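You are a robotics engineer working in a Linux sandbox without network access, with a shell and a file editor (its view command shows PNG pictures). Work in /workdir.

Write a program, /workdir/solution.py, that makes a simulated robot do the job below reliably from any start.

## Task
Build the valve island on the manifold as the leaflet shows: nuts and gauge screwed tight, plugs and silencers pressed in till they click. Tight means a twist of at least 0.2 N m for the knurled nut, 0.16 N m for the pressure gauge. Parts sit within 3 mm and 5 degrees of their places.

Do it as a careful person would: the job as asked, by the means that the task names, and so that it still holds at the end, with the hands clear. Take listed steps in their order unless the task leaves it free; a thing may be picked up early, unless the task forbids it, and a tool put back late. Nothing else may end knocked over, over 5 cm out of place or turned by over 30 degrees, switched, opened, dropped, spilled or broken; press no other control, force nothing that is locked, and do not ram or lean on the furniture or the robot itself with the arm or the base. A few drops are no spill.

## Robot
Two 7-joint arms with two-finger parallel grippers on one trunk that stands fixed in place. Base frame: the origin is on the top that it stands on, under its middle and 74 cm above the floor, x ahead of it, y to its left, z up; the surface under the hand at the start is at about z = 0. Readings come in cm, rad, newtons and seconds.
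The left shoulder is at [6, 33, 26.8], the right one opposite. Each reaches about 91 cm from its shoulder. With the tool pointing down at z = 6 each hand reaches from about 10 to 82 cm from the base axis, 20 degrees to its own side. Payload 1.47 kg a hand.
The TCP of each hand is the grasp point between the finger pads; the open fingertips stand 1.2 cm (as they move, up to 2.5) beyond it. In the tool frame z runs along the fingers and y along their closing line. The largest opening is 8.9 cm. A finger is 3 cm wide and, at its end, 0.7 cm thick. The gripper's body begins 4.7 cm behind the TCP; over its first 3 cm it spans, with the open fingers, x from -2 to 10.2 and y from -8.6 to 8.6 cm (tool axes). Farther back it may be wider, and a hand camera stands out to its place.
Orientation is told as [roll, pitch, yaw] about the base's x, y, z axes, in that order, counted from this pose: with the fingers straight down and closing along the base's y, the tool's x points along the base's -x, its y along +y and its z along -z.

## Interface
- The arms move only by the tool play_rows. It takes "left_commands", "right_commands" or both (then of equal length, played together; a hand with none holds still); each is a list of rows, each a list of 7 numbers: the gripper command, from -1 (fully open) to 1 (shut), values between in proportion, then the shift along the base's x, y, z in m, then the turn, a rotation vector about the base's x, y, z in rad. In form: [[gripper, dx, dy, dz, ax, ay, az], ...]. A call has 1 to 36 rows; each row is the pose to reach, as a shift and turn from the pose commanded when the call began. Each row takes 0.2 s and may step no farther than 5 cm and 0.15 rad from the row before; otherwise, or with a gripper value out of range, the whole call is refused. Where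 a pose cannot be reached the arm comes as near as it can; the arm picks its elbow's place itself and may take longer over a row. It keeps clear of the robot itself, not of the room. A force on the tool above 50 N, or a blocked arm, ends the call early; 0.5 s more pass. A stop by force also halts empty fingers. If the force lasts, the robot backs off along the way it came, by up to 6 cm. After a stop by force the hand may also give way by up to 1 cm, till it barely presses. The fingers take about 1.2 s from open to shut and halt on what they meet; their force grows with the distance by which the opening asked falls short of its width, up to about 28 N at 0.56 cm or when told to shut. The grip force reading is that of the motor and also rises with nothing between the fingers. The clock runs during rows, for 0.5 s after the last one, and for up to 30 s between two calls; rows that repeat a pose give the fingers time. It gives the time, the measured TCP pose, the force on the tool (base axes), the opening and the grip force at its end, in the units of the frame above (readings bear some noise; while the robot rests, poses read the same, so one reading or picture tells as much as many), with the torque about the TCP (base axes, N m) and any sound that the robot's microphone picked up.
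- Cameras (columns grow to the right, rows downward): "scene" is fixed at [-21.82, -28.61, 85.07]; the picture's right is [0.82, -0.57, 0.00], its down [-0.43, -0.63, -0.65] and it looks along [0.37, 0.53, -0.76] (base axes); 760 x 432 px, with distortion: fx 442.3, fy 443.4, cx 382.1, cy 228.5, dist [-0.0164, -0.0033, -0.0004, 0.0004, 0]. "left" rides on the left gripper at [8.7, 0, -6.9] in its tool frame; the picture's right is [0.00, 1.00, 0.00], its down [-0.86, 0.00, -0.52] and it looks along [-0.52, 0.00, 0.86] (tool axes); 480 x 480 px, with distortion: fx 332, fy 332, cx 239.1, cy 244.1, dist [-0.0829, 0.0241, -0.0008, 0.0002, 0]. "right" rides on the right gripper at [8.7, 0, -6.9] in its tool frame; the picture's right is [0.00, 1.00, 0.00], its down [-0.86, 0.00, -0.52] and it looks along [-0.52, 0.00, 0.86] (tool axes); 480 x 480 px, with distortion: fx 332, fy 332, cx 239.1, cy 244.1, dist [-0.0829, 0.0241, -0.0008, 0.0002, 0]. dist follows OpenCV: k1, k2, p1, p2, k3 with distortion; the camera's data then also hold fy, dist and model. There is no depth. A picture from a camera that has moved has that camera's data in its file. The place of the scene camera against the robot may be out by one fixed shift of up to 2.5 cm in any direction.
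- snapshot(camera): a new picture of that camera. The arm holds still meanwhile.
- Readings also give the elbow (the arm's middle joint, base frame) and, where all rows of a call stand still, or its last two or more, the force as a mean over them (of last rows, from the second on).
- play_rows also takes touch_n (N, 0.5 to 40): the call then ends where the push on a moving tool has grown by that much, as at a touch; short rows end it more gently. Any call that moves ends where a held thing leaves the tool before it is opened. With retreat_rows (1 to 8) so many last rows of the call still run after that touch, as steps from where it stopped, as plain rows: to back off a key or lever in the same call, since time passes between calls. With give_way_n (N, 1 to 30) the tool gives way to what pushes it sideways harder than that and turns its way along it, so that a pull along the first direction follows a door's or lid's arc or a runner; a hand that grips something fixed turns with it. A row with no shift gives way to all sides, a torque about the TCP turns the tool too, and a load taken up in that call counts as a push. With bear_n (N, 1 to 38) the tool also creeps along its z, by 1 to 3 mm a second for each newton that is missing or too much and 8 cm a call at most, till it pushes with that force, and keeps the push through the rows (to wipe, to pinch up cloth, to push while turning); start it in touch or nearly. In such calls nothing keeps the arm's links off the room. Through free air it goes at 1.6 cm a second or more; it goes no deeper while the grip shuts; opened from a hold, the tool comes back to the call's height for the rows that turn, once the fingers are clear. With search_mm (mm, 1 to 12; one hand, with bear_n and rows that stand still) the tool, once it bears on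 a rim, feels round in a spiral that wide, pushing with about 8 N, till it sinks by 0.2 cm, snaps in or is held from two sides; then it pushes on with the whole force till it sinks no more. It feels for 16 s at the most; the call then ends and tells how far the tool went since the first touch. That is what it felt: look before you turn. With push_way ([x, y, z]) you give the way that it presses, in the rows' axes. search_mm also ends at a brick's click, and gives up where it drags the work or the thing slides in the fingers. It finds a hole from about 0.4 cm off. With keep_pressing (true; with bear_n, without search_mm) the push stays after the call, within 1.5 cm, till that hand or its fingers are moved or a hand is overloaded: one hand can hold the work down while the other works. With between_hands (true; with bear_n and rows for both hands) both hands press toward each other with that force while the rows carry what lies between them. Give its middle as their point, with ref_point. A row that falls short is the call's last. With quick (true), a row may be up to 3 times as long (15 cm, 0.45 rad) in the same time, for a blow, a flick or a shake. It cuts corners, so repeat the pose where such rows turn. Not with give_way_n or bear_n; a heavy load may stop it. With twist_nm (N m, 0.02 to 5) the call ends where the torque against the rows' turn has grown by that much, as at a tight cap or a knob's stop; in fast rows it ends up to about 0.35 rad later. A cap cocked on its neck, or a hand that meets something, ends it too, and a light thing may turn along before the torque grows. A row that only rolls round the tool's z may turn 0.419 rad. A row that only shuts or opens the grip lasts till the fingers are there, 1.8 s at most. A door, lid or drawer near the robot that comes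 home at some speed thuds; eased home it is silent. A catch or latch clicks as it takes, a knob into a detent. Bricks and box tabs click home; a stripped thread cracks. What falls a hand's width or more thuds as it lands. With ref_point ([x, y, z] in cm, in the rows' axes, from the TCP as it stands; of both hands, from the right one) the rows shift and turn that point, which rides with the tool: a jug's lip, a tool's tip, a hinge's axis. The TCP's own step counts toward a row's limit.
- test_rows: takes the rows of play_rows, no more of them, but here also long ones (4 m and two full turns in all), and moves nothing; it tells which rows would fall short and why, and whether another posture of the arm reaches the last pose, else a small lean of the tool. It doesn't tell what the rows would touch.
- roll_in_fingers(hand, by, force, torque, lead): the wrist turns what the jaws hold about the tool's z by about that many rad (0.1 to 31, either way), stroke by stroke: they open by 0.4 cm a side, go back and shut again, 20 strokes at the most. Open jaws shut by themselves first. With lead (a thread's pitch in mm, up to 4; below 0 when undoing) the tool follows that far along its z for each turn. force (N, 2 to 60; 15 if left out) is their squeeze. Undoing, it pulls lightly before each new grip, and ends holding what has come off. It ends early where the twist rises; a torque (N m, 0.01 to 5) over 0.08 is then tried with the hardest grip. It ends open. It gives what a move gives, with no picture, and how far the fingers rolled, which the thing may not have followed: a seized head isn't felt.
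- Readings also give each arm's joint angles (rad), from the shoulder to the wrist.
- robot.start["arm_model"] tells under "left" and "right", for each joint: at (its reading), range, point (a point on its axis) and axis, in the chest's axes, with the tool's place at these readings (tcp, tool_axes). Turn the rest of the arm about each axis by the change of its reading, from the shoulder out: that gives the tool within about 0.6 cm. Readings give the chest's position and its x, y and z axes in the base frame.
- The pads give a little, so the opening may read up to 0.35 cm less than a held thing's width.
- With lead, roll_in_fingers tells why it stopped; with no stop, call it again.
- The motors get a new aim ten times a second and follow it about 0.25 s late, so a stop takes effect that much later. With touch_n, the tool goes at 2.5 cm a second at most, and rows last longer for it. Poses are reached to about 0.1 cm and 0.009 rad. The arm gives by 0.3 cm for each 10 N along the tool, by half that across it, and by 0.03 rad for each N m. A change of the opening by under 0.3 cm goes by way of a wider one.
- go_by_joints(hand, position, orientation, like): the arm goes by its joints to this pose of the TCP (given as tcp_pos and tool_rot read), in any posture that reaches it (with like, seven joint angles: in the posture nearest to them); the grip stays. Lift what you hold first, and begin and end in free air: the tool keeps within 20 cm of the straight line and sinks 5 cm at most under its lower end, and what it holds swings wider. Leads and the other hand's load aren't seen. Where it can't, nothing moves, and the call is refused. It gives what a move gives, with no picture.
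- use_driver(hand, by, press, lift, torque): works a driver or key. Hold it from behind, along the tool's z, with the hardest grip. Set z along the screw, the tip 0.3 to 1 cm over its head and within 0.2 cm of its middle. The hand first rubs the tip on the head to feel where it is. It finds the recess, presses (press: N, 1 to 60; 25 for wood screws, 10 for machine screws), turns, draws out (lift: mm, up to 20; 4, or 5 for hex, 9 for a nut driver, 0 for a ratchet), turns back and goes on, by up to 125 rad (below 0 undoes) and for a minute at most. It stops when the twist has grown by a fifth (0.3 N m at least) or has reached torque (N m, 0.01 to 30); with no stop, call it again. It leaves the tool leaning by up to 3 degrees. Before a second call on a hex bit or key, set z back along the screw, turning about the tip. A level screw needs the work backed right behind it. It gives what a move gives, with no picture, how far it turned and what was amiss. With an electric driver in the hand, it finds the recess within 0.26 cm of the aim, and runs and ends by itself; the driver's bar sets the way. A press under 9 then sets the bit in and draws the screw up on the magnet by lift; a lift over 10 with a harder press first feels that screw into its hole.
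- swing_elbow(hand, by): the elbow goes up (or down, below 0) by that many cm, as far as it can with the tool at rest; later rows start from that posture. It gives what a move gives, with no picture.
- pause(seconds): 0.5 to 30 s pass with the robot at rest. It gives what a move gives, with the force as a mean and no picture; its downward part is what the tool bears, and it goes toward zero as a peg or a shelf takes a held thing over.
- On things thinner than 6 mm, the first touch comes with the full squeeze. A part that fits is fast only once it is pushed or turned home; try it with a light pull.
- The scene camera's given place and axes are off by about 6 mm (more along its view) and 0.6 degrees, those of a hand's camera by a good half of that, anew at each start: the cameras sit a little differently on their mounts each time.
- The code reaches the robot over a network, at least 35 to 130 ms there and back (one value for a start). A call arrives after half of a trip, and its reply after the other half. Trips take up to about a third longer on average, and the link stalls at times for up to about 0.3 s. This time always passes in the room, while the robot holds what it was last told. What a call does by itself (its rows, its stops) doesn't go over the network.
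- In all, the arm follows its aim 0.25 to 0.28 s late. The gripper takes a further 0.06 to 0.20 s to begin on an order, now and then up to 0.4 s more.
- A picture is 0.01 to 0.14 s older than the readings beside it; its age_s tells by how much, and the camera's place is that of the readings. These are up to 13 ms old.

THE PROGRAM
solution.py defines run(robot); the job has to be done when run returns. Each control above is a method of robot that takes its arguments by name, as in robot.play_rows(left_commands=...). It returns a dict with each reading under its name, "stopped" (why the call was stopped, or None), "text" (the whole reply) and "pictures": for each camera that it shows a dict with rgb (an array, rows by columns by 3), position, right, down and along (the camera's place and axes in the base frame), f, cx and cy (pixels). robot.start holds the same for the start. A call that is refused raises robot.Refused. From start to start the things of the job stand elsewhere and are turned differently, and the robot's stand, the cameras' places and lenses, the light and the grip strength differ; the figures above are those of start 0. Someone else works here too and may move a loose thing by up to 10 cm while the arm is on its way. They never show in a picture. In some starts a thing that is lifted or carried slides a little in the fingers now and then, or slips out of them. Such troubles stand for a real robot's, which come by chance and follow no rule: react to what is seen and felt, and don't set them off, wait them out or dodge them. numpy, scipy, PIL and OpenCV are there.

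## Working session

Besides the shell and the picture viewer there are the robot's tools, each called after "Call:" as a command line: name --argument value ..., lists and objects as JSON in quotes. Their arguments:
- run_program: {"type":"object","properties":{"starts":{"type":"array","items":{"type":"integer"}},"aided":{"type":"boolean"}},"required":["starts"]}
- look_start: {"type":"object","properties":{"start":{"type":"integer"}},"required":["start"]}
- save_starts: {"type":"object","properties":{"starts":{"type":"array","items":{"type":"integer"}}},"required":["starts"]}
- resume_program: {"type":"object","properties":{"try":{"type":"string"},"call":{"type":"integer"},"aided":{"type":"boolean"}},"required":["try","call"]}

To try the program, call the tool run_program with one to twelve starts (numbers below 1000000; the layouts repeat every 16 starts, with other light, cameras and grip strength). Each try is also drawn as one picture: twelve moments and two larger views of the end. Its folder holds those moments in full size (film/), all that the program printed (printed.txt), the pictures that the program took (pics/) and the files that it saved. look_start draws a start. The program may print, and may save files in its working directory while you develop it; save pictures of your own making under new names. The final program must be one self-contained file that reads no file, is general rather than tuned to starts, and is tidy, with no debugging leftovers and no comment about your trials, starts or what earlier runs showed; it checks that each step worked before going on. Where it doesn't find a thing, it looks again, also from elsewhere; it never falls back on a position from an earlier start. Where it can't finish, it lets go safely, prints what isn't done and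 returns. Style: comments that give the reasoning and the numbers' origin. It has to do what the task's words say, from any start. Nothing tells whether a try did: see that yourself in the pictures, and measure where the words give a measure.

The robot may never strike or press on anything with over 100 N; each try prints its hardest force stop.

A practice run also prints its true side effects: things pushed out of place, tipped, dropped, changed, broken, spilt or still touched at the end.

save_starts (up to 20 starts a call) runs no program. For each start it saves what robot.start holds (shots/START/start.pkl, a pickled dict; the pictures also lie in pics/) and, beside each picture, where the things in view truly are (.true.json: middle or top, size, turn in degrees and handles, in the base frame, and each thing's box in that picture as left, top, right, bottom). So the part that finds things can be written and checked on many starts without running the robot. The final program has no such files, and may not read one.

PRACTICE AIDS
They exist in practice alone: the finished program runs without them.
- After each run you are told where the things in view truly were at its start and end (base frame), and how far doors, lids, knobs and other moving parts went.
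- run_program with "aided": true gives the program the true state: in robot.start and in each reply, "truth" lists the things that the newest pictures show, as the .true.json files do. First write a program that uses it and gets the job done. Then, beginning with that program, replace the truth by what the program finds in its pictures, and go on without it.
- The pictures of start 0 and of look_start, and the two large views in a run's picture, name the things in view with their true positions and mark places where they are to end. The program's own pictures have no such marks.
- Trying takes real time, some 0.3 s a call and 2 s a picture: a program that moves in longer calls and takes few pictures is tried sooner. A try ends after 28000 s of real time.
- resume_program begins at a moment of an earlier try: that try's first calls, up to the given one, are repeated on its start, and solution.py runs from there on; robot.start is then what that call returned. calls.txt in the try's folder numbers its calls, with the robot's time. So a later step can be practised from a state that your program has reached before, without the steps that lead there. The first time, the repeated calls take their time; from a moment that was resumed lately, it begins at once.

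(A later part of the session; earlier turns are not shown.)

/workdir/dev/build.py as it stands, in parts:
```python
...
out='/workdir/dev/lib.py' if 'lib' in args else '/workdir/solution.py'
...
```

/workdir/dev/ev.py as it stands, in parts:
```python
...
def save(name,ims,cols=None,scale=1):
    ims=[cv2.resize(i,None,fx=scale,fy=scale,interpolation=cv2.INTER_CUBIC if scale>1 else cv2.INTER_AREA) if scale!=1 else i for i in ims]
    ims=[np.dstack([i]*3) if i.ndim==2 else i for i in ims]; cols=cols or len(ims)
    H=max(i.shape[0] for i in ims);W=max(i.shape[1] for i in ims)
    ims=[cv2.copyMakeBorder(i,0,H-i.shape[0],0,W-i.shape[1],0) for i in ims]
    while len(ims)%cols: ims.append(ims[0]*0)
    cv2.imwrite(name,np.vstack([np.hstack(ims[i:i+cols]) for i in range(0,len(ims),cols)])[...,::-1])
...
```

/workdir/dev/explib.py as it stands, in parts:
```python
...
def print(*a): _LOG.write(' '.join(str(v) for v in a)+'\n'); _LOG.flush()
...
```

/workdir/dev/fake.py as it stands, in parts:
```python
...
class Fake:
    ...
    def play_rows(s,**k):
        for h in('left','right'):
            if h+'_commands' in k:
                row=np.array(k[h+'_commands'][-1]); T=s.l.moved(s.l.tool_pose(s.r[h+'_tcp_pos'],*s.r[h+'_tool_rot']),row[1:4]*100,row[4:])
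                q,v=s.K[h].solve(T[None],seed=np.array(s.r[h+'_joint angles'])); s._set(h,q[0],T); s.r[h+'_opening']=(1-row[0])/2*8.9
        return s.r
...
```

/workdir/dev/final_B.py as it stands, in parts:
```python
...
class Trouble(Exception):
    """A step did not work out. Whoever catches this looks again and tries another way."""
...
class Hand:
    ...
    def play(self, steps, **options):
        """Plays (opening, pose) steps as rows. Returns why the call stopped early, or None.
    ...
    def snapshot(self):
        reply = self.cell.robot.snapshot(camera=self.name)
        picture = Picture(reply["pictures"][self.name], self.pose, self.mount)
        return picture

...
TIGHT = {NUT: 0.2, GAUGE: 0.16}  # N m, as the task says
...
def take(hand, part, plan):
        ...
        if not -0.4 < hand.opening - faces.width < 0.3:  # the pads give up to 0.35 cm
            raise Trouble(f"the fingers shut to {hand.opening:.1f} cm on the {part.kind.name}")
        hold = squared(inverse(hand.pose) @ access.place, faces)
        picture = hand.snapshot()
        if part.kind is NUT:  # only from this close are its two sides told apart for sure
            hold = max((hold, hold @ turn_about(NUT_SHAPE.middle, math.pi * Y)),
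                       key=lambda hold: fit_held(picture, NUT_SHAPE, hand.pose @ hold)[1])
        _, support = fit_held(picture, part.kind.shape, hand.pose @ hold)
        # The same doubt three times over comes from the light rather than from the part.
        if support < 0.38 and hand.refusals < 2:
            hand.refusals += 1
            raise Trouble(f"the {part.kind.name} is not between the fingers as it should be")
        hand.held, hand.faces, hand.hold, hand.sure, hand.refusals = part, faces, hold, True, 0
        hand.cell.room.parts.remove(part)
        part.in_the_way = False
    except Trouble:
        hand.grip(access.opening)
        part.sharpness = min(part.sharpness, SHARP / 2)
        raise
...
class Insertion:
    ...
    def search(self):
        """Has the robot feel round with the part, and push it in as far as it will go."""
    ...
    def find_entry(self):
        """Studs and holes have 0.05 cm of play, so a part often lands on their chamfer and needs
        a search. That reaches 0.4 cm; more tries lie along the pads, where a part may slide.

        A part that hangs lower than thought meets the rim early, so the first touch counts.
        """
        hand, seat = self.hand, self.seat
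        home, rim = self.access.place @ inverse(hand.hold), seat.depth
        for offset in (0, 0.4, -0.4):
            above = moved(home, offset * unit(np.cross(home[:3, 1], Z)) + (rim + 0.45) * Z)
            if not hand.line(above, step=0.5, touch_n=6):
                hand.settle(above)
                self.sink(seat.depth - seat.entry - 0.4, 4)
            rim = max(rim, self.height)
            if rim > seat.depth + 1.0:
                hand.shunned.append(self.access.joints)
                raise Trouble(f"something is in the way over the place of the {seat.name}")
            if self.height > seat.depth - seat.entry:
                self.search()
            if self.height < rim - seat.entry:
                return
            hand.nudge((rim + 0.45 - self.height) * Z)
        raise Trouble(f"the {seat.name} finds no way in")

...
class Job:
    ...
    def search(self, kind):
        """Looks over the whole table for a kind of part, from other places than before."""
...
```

View /tmp/ends.png

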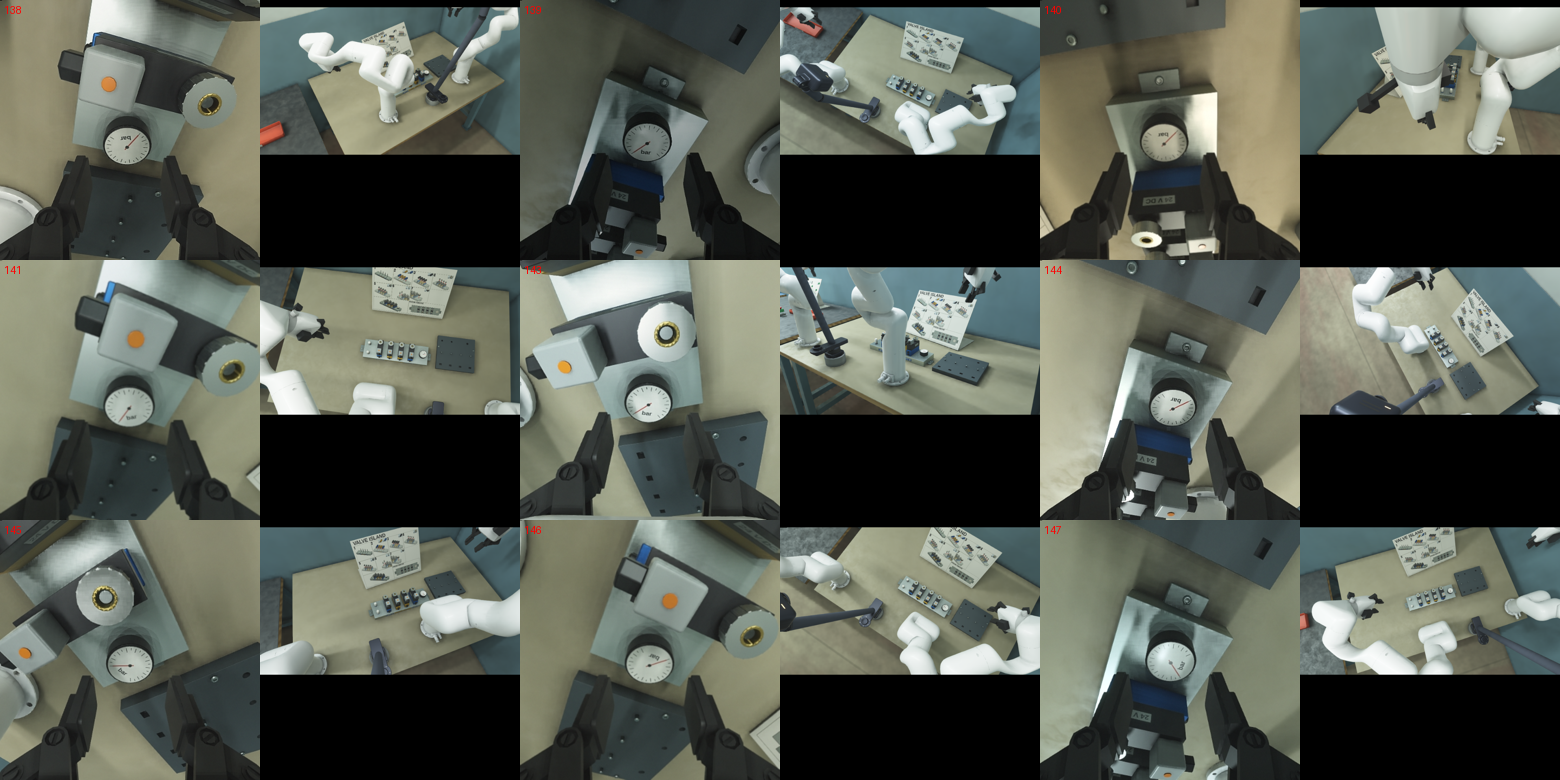

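Call:
resume_program --try "runs/030_start142" --call 651 --aided true

```text
start 142: the program ran to its end; ended at 1356 s after 7 calls; force stops 0; side effects: air gauge is still touched; picture: runs/031_start142/film.png
truly, at the start (base frame, cm): blue lift valve middle [20.3, 29.5, 1.8], turned 89.0 degrees; black coil middle [46.3, 34.4, 1.4], turned -31.0 degrees; gold stroke valve middle [18.0, 66.6, 1.8], turned 178.0 degrees; black coil middle [47.1, 58.0, 1.4], turned -86.0 degrees; gold stroke valve middle [31.4, 63.1, 1.8], turned -98.0 degrees; black coil middle [6.5, 46.7, 1.4], turned -159.0 degrees; blue lift valve middle [31.9, 52.6, 1.8], turned 107.0 degrees; black coil middle [43.7, 72.4, 1.4], turned -103.0 degrees; knurled nut middle [28.0, -6.3, 2.8], turned -85.0 degrees; grey plug middle [21.1, 23.7, 1.6], turned 146.0 degrees; knurled nut middle [39.3, -8.7, 2.8], turned -97.0 degrees; grey plug middle [21.8, 9.6, 1.6], turned -140.0 degrees; knurled nut middle [38.8, -13.4, 2.8], turned -83.0 degrees; grey plug middle [45.2, 4.7, 1.1], turned 109.0 degrees; knurled nut middle [32.5, -12.2, 2.8], turned -111.0 degrees; grey plug middle [48.9, -5.7, 1.6], turned 27.0 degrees
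truly, at the end (base frame, cm): blue lift valve middle [30.8, 32.4, 4.6], turned -90.0 degrees; black coil middle [31.2, 21.2, 7.2], turned -91.0 degrees; gold stroke valve middle [30.7, 21.2, 4.6], turned -89.0 degrees; black coil middle [31.2, 32.4, 7.2], turned -90.0 degrees; gold stroke valve middle [30.7, 26.8, 4.6], turned -90.0 degrees; black coil middle [31.2, 15.6, 7.2], turned -90.0 degrees; blue lift valve middle [30.8, 15.6, 4.6], turned -90.0 degrees; black coil middle [31.2, 26.8, 7.2], turned -90.0 degrees; knurled nut middle [33.4, 21.2, 9.4], turned -73.0 degrees; grey plug middle [28.2, 26.8, 9.4], turned -91.0 degrees; knurled nut middle [33.4, 32.4, 9.4], turned -82.0 degrees; grey plug middle [28.2, 21.3, 9.4], turned -91.0 degrees; knurled nut middle [33.4, 15.6, 9.4], turned -76.0 degrees; grey plug middle [28.3, 15.6, 9.4], turned -90.0 degrees; knurled nut middle [33.4, 26.8, 9.4], turned -124.0 degrees; grey plug middle [28.3, 32.4, 9.4], turned -90.0 degrees
start stopped in row 7 (left hand): the force on the tool changed by as much as was asked; the commanded pose now lies on the row's line, as far along as the tool got
time: 1346.1
left_tcp_pos: [31.01, 8.97, 6.94]
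left_tool_rot: [-0.002, 0.002, 1.178]
left_ft_force: [0.6, 0.4, -0.4]
left_torque: [0.03, -0.01, 0.04]
left_opening: 4.13
left_grip_force: 26.9
left joints allow a turn about the tool's z of: [1.92, -4.363]
stopped in row 7 (left hand): the force on the tool changed by as much as was asked; the commanded pose now lies on the row's line, as far along as the tool got
search stopped in row 2 (left hand): it sank and bears again, or is held from two sides; the commanded pose is now the measured one
time: 1351.7
left_tcp_pos: [31.03, 9.07, 6.57]
left_tool_rot: [0.002, 0.0, 1.171]
left_ft_force: [-0.7, 0.3, 0.7]
left_mean force: [-0.71, 0.45, 7.02]
left_torque: [-0.02, -0.07, 0.02]
left_opening: 4.13
left_grip_force: 26.1
left joints allow a turn about the tool's z of: [1.745, -4.363]
the left tool went since the first touch: [-0.02, 0.08, -0.33]
stopped in row 2 (left hand): it sank and bears again, or is held from two sides; the commanded pose is now the measured one
give None
time: 1353.8
left_tcp_pos: [31.03, 9.07, 6.57]
left_tool_rot: [0.002, 0.0, 1.171]
left_ft_force: [-0.4, -1.2, -0.1]
left_mean force: [-0.12, -0.03, 0.17]
left_torque: [0.02, 0.01, 0.02]
left_opening: 4.13
left_grip_force: 27.2
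left joints allow a turn about the tool's z of: [1.745, -4.363]
up None
time: 1355.8
left_tcp_pos: [31.04, 9.03, 9.65]
left_tool_rot: [0.002, 0.0, 1.171]
left_ft_force: [-0.1, 0.2, -1.0]
left_torque: [0.01, -0.04, 0.01]
left_opening: 4.13
left_grip_force: 26.6
left joints allow a turn about the tool's z of: [1.92, -4.363]
```

```bash
cd /workdir; python - <<'E'
import glob
for d in sorted(glob.glob('runs/02[67]*/calls.txt')+glob.glob('runs/030*/calls.txt')):
    L=[l.split() for l in open(d)]
    L=[l for l in L if len(l)>3 and l[0].isdigit()]
    t=[float(l[1]) for l in L]
    print(d[5:-10], [(int(L[i][0]),round(t[i]-t[i-1],1),round(t[i+1]-t[i],1)) for i in range(1,len(L)-1) if t[i]-t[i-1]>14 and L[i][3]=='play_rows' and abs(t[i+1]-t[i]-1.9)<0.25])
E
grep -h -i "search\|went since" runs/026*/log*.txt runs/029*/log*.txt 2>/dev/null | sed 's/[-0-9.]\+/N/g' | cut -c1-200 | sort | uniq -c | sort -rn | head -12
cat > solution.py <<'E'
import numpy as np
def show(tag, r):
    print(tag, r["time"], r["left_tcp_pos"], r["left_opening"], r["left_torque"], (r.get("stopped") or "None")[:150], [l for l in r["text"].splitlines() if "went since" in l or "heard" in l])
def run(robot):
    r = robot.start
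    home = np.array(r["left_tcp_pos"])
    yaw = r["left_tool_rot"][2]
    along = np.array([np.cos(yaw), np.sin(yaw), 0])
    still = [[1, 0, 0, 0, 0, 0, 0]]
    def go(to, n, **k):
        by = (to - np.array(r["left_tcp_pos"])) / 100
        return robot.play_rows(left_commands=[[1, *(by * i / n), 0, 0, 0] for i in range(1, n + 1)], **k)
    for off in (0.7, -0.7):
        r = go(np.array(r["left_tcp_pos"]) + (0, 0, 1.0), 3)
        r = go(home + off * along + (0, 0, 0.7), 3)
        robot.snapshot(camera="left")
        r = go(home + off * along + (0, 0, -0.7), 12, touch_n=4)
        show("touch", r)
        r = robot.play_rows(left_commands=still * 2, bear_n=10, search_mm=4, push_way=[0, 0, -1])
        show("search", r)
        r = robot.play_rows(left_commands=still * 6, give_way_n=2)
        show("give", r)
        robot.snapshot(camera="left")
E
```

```text
026_start112 [(648, 17.1, 1.8)]
026_start114 []
026_start115 []
026_start116 [(101, 21.2, 1.8)]
026_start117 [(201, 18.8, 1.8)]
026_start120 [(673, 17.4, 1.8)]
026_start123 [(59, 22.6, 1.9), (111, 21.8, 1.9), (240, 17.3, 1.8), (244, 17.3, 1.8), (252, 17.2, 1.9)]
026_start125 [(594, 17.2, 1.8)]
026_start126 [(173, 22.1, 1.8), (224, 19.6, 1.7), (257, 19.7, 1.8)]
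026_start127 [(106, 20.7, 1.9)]
027_start128 []
027_start129 [(202, 18.9, 1.8)]
027_start130 [(90, 22.6, 1.8)]
027_start131 [(165, 19.8, 1.7)]
027_start132 [(319, 18.6, 1.8)]
027_start133 []
027_start134 []
027_start135 []
027_start136 []
027_start137 [(208, 19.7, 1.8)]
030_start138 [(167, 20.8, 1.7), (196, 18.5, 1.8)]
030_start139 [(340, 17.5, 1.9)]
030_start140 [(61, 20.3, 1.8)]
030_start141 [(109, 20.4, 1.8)]
030_start142 [(100, 23.0, 2.0), (123, 20.5, 1.9), (146, 21.3, 1.9), (652, 17.7, 1.9)]
030_start143 [(45, 31.6, 1.8), (784, 17.2, 1.8), (790, 17.2, 1.8), (798, 17.6, 1.8)]
030_start144 [(199, 18.8, 1.9)]
030_start145 [(221, 19.2, 1.8)]
030_start146 []
030_start147 [(222, 18.5, 1.8)]
     53 N      r rowsN {'bear_n': N, 'search_mm': N, 'push_way': [N, N, N]} [N, N, N] err [N N N] F [N, N, N] Tz N op N N qN,N N N stopped in row N (right hand): it sank and bears again, or is held from two s
     30  N      l rowsN {'bear_n': N, 'search_mm': N, 'push_way': [N, N, N]} [N, N, N] err [N N N] F [N, N, N] Tz N op N N qN,N N N stopped in row N (left hand): it sank and bears again, or is held from two s
     26 N      l rowsN {'bear_n': N, 'search_mm': N, 'push_way': [N, N, N]} [N, N, N] err [N N N] F [N, N, N] Tz N op N N qN,N N N stopped in row N (left hand): it sank and bears again, or is held from two si
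     10  N      r rowsN {'bear_n': N, 'search_mm': N, 'push_way': [N, N, N]} [N, N, N] err [N N N] F [N, N, N] Tz N op N N qN,N N N stopped in row N (right hand): it sank and bears again, or is held from two 
      3  N      l rowsN {'bear_n': N, 'search_mm': N, 'push_way': [N, N, N]} [N, N, N] err [N  N N] F [N, N, N] Tz N op N N qN,N N N  ['the left tool went since the first touch: [N, N, N]']
      1 N      r rowsN {'bear_n': N, 'search_mm': N, 'push_way': [N, N, N]} [N, N, N] err [N N N] F [N, N, N] Tz N op N N qN,N N N  ['the right tool went since the first touch: [N, N, N]']
      1 N      r rowsN {'bear_n': N, 'search_mm': N, 'push_way': [N, N, N]} [N, N, N] err [N N N  ] F [N, N, N] Tz N op N N qN,N N N  ['the right tool went since the first touch: [N, N, N]']
      1 N      l rowsN {'bear_n': N, 'search_mm': N, 'push_way': [N, N, N]} [N, N, N] err [N  N N] F [N, N, N] Tz N op N N qN,N N N  ['the left tool went since the first touch: [N, N, N]']
      1 N      l rowsN {'bear_n': N, 'search_mm': N, 'push_way': [N, N, N]} [N, N, N] err [N  N   N] F [N, N, N] Tz N op N N qN,N N N  ['the left tool went since the first touch: [N, N, N]']
      1  N      r rowsN {'bear_n': N, 'search_mm': N, 'push_way': [N, N, N]} [N, N, N] err [N  N N] F [N, N, N] Tz N op N N qN,N N N  ['the right tool went since the first touch: [N, N, N]']
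      1  N      l rowsN {'bear_n': N, 'search_mm': N, 'push_way': [N, N, N]} [N, N, N] err [N N N] F [N, N, N] Tz N op N N qN,N N N  ['the left tool went since the first touch: [N, N, N]']
      1  N      l rowsN {'bear_n': N, 'search_mm': N, 'push_way': [N, N, N]} [N, N, N] err [N  N  N] F [N, N, N] Tz N op N N qN,N N N  ['the left tool went since the first touch: [N, N, N]']
```

Call:
resume_program --try "runs/030_start142" --call 651

```text
start 142: the program ran to its end; ended at 1388 s after 14 calls; force stops 0; side effects: air gauge is still touched; picture: runs/032_start142/film.png
truly, at the start (base frame, cm): blue lift valve middle [20.3, 29.5, 1.8], turned 89.0 degrees; black coil middle [46.3, 34.4, 1.4], turned -31.0 degrees; gold stroke valve middle [18.0, 66.6, 1.8], turned 178.0 degrees; black coil middle [47.1, 58.0, 1.4], turned -86.0 degrees; gold stroke valve middle [31.4, 63.1, 1.8], turned -98.0 degrees; black coil middle [6.5, 46.7, 1.4], turned -159.0 degrees; blue lift valve middle [31.9, 52.6, 1.8], turned 107.0 degrees; black coil middle [43.7, 72.4, 1.4], turned -103.0 degrees; knurled nut middle [28.0, -6.3, 2.8], turned -85.0 degrees; grey plug middle [21.1, 23.7, 1.6], turned 146.0 degrees; knurled nut middle [39.3, -8.7, 2.8], turned -97.0 degrees; grey plug middle [21.8, 9.6, 1.6], turned -140.0 degrees; knurled nut middle [38.8, -13.4, 2.8], turned -83.0 degrees; grey plug middle [45.2, 4.7, 1.1], turned 109.0 degrees; knurled nut middle [32.5, -12.2, 2.8], turned -111.0 degrees; grey plug middle [48.9, -5.7, 1.6], turned 27.0 degrees
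truly, at the end (base frame, cm): blue lift valve middle [30.8, 32.4, 4.6], turned -90.0 degrees; black coil middle [31.2, 21.2, 7.2], turned -91.0 degrees; gold stroke valve middle [30.7, 21.2, 4.6], turned -89.0 degrees; black coil middle [31.2, 32.4, 7.2], turned -90.0 degrees; gold stroke valve middle [30.7, 26.8, 4.6], turned -90.0 degrees; black coil middle [31.2, 15.6, 7.2], turned -90.0 degrees; blue lift valve middle [30.8, 15.6, 4.6], turned -90.0 degrees; black coil middle [31.2, 26.8, 7.2], turned -90.0 degrees; knurled nut middle [33.4, 21.2, 9.4], turned -73.0 degrees; grey plug middle [28.2, 26.8, 9.4], turned -91.0 degrees; knurled nut middle [33.4, 32.4, 9.4], turned -82.0 degrees; grey plug middle [28.2, 21.3, 9.4], turned -91.0 degrees; knurled nut middle [33.4, 15.6, 9.4], turned -76.0 degrees; grey plug middle [28.3, 15.6, 9.4], turned -90.0 degrees; knurled nut middle [33.4, 26.8, 9.4], turned -124.0 degrees; grey plug middle [28.3, 32.4, 9.4], turned -90.0 degrees
touch 1350.9 [31.3, 9.68, 7.1] 4.13 [0.0, -0.01, 0.0] stopped in row 7 (left hand): the force on the tool changed by as much as was asked; the commanded pose now lies on the row's line, as far along as th []
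search 1361.5 [31.01, 9.09, 6.56] 4.13 [-0.01, -0.03, 0.04] stopped in row 2 (left hand): it sank and bears again, or is held from two sides; the commanded pose is now the measured one ['the left tool went since the first touch: [-0.3, -0.56, -0.51]']
give 1363.4 [31.01, 9.09, 6.56] 4.13 [0.0, -0.04, -0.01] None []
touch 1368.5 [30.74, 8.24, 7.09] 4.13 [0.03, -0.02, -0.01] stopped in row 8 (left hand): the force on the tool changed by as much as was asked; the commanded pose now lies on the row's line, as far along as th []
search 1385.8 [30.79, 8.31, 7.06] 4.13 [0.04, 0.14, -0.03] None ['the left tool went since the first touch: [0.06, 0.08, -0.01]']
give 1387.7 [30.8, 8.31, 7.06] 4.13 [0.01, 0.1, 0.0] None []
```

```bash
cd /workdir && ls runs/032_start142/pics runs/031_start142/pics | grep png | paste - - - - - - - -; python - <<'E'
from PIL import Image
import glob
W=Image.new('RGB',(1440,960))
for i,n in enumerate(('09_1374s','10_1607s','11_1915s')):
    im=Image.open(f'runs/030_start142/film/{n}.png').convert('RGB'); w,h=im.size
    W.paste(im.crop((int(w*.44),int(h*.25),int(w*.44)+100,int(h*.25)+100)).resize((480,480),Image.LANCZOS),(i*480,0))
p=sorted(glob.glob('runs/032_start142/pics/*left.png'))
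print(p)
for i,f in enumerate(p[-3:]): W.paste(Image.open(f).convert('RGB'),(i*480,480))
W.save('/tmp/g142b.png')
E
sed -n '/    def plan(self, hands/,/    def look_at/p' solution.py dev/final_B.py; grep -n "def search" -A14 dev/src/80_handling.py | head -20
```

```text
708_left.png	711_left.png	713_left.png	715_left.png	711_left.png	715_left.png	718_left.png	722_left.png
['runs/032_start142/pics/711_left.png', 'runs/032_start142/pics/715_left.png', 'runs/032_start142/pics/718_left.png', 'runs/032_start142/pics/722_left.png']
    def plan(self, hands, part, seat):
        """How to get a part, loose or held, to its seat; and whether that goes directly.

        If not, it is first set down in the open: upright if it can be, else on end or as it lies.
        """
        kind, solids = part.kind, self.room.solids([part])
        if hands[0].held is part:
            sites = []
            grasps = Grasps([inverse(hands[0].hold)], [hands[0].faces], [0], [0], leeway=-0.08)
        else:
            sites = [pick_site(part)]
            grasps = grasps_for(kind)
        best = direct = NO_PLAN
        if kind is seat.kind and (hands[0].sure or sites):
            best = direct = plan_grasp(hands, kind, grasps, sites + [seat.site], solids)
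        own_seat = next(seat for seat in self.seats if seat.kind is kind and not seat.done)
        ups = same_poses(kind, part.pose)[:, 2, :3]
        lying = max(kind.rests, key=lambda rest: (ups @ rest[2, :3]).max())
        for rest, hand in itertools.product(kind.stages + [lying], hands):
            wear = 8 * part.moves  # moving a part about again and again leads nowhere
            if best.cost < wear + (9 if rest is kind.rests[0] else 13):
                continue
            site = self.spot(hand, own_seat, part, rest)
            anywhere = plan_grasp([hand], kind, grasps, sites + [site], solids)
            if anywhere is NO_PLAN:
                continue
            site, extra = self.stage(hand, own_seat, part, rest)
            plan = plan_grasp([hand], kind, grasps, sites + [site], solids) if site else NO_PLAN
            if plan is NO_PLAN:
                plan, extra = anywhere, 30 if rest is lying else 22
            if plan.cost + extra + wear < best.cost:
                best = plan._replace(cost=plan.cost + extra + wear)
        return best, best is direct

    # ---- looking ----

    def look_at(self, point, distance, afresh=()):
248:    def search(self):
249-        """Has the robot feel round with the part, and push it in as far as it will go."""
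250-        # A part that comes free on its stud runs down at a speed that grows with the force, so
251-        # those get the least. A plug gets enough to pass its catch.
252-        hand, force = self.hand, 16 if self.seat.kind is PLUG else 8 if self.seat.depth > 4 else 10
253-        still = [(0.0, hand.aim)] * 2
254-        found = hand.play(still, bear_n=force, search_mm=4, push_way=[0, 0, -1])
255-        self.listen()
256-        if not found:  # the spiral has ended anywhere, and may be pushing the part aside
257-            hand.play(still * 3, give_way_n=2)
258-            hand.aim = hand.pose
259-
260-    def run(self):
261-        hand, seat = self.hand, self.seat
262-        try:
```

View /tmp/g142b.png

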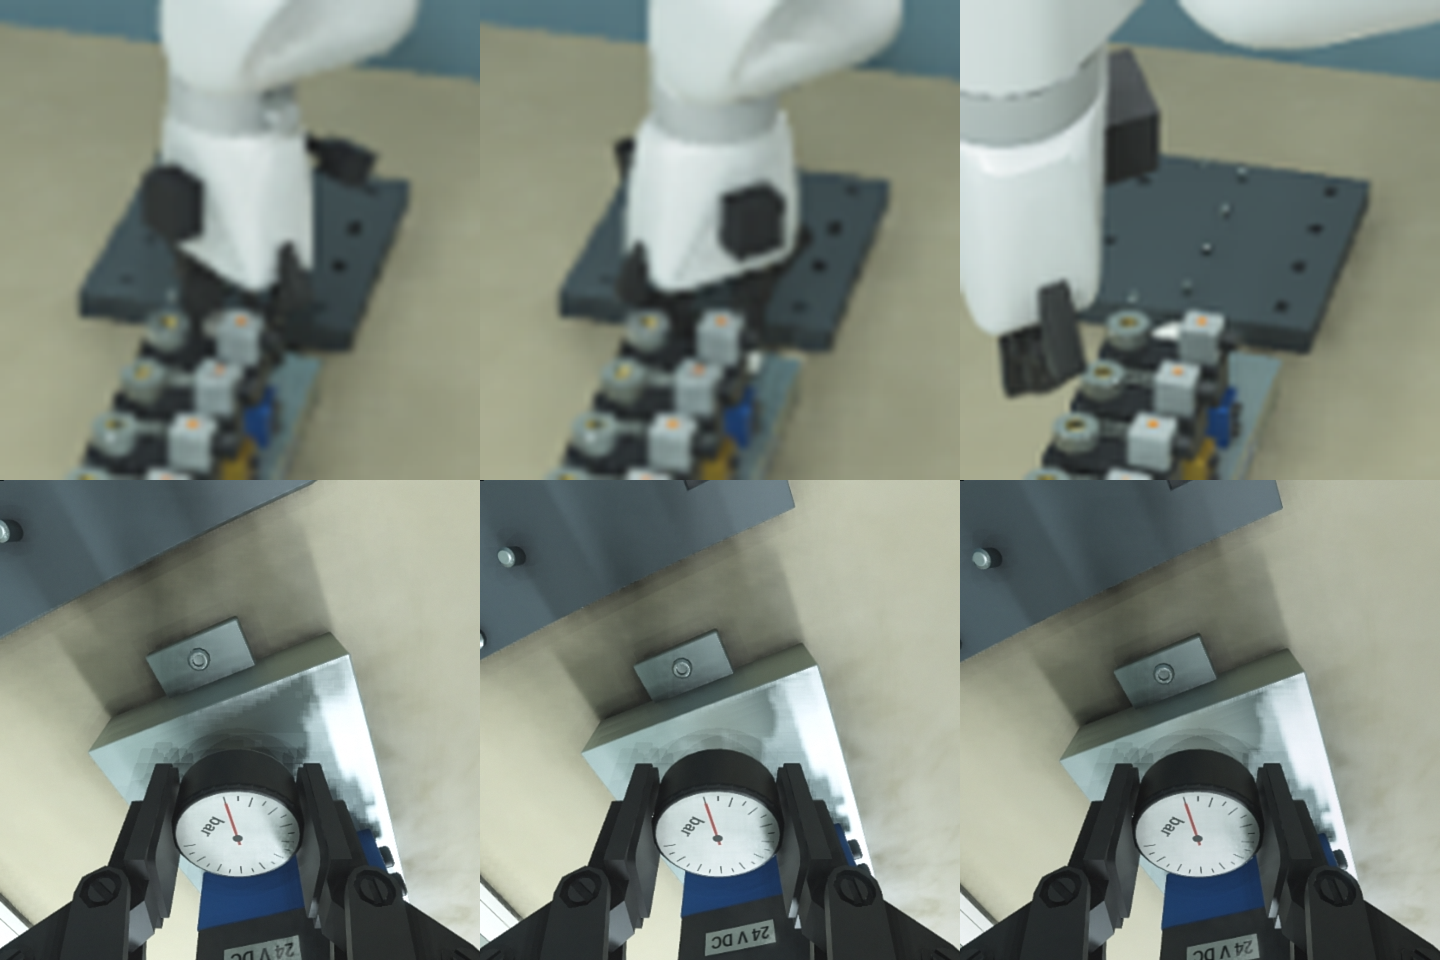

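```bash
cd /workdir && export OMP_NUM_THREADS=1 OPENBLAS_NUM_THREADS=1 && cp -r dev/src dev/src_030 && grep -n "support < 0.38" -B3 -A4 dev/src/80_handling.py && grep -n "self.search()" -B3 -A4 dev/src/80_handling.py | head -30 && cat /tmp/sub.py && python - <<'E'
import sys; sys.path.insert(0,'/tmp')
f='dev/src/80_handling.py'
s=open(f).read()
def sub(a,b):
    global s
    assert s.count(a)==1,(a,s.count(a)); s=s.replace(a,b)
sub('''        """Has the robot feel round with the part, and push it in as far as it will go."""
''','''        """Has the robot feel round with the part, and push it in as far as it will go. Returns
        whether it felt a way in before its time ran out."""
''')
sub('''            hand.play(still * 3, give_way_n=2)
            hand.aim = hand.pose
''','''            hand.play(still * 3, give_way_n=2)
            hand.aim = hand.pose
        return bool(found)
''')
sub('''            if self.height > seat.depth - seat.entry:
                self.search()
            if self.height < rim - seat.entry:
                return
''','''            felt = self.height < seat.depth - seat.entry or self.search()
            if self.height < rim - seat.entry:
                # The tool also sinks where the part yields in the fingers. That matters with a
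                # threaded part, which is let go loose and falls over unless it is truly in.
                if seat.kind in TIGHT and not felt:
                    raise Trouble(f"the {seat.name} has sunk without being felt to go in")
                return
''')
sub('''        # The same doubt three times over comes from the light rather than from the part.
        if support < 0.38 and hand.refusals < 2:
''','''        # The same doubt three times over comes from the light rather than from the part. And one
        # that is taken out of a seat may hang as it likes, since it is only to be set down.
        if support < 0.38 and hand.refusals < 2 and not part.fitted:
''')
open(f,'w').write(s)
E
python dev/build.py final && python -c "import solution" && python /tmp/unused.py; awk 'length($0)>100' solution.py; diff dev/final_B.py solution.py; cp solution.py dev/final_C.py
```

```text
86-        _, support = fit_held(picture, part.kind.shape, hand.pose @ hold)
87-        log('   gripped', part.kind.name, 'support %.2f' % support, *difference(inverse(hand.pose) @ _, hold), log_truth(part, picture, hand.pose @ hold))  #DBG
88-        # The same doubt three times over comes from the light rather than from the part.
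89:        if support < 0.38 and hand.refusals < 2:
90-            hand.refusals += 1
91-            raise Trouble(f"the {part.kind.name} is not between the fingers as it should be")
92-        hand.held, hand.faces, hand.hold, hand.sure, hand.refusals = part, faces, hold, True, 0
93-        hand.cell.room.parts.remove(part)
291-                hand.shunned.append(self.access.joints)
292-                raise Trouble(f"something is in the way over the place of the {seat.name}")
293-            if self.height > seat.depth - seat.entry:
294:                self.search()
295-            if self.height < rim - seat.entry:
296-                return
297-            hand.nudge((rim + 0.45 - self.height) * Z)
298-        raise Trouble(f"the {seat.name} finds no way in")
--
304-        stud = apply(self.seat.pose, self.seat.kind.shape.prisms[1].base)
305-        for _ in range(2):
306-            if self.height > 1.1 and self.sink(1.0, 8, step=0.5):
307:                self.search()
308-        for yaw in (0, 0, 0.025, -0.05, 0.075, -0.1, 0.05):  # half a degree is 0.04 cm at the pin
309-            if yaw:
310-                hand.line(shift(0.2 * Z) @ turn_about(stud, yaw * Z) @ hand.aim, step=0.2)
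311-            bore = self.sink(-0.5, 10, step=0.15)
def sub(f,a,b):
    f='/workdir/dev/src/'+f; s=open(f).read(); assert s.count(a)==1,(f,a[:60],s.count(a)); open(f,'w').write(s.replace(a,b))
def between(f,a,z,b):
    f='/workdir/dev/src/'+f; s=open(f).read(); assert s.count(a)==1,(f,a[:60],s.count(a)); i=s.index(a); j=s.index(z,i); open(f,'w').write(s[:i]+b+s[j:])
/workdir/solution.py 2936 lines
unused top []
unused methods []
unread attrs set()
2142,2143c2142,2144
<         # The same doubt three times over comes from the light rather than from the part.
<         if support < 0.38 and hand.refusals < 2:
---
>         # The same doubt three times over comes from the light rather than from the part. And one
>         # that is taken out of a seat may hang as it likes, since it is only to be set down.
>         if support < 0.38 and hand.refusals < 2 and not part.fitted:
2300c2301,2302
<         """Has the robot feel round with the part, and push it in as far as it will go."""
---
>         """Has the robot feel round with the part, and push it in as far as it will go. Returns
>         whether it felt a way in before its time ran out."""
2309a2312
>         return bool(found)
2344,2345c2347
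<             if self.height > seat.depth - seat.entry:
<                 self.search()
---
>             felt = self.height < seat.depth - seat.entry or self.search()
2346a2349,2352
>                 # The tool also sinks where the part yields in the fingers. That matters with a
>                 # threaded part, which is let go loose and falls over unless it is truly in.
>                 if seat.kind in TIGHT and not felt:
>                     raise Trouble(f"the {seat.name} has sunk without being felt to go in")
```

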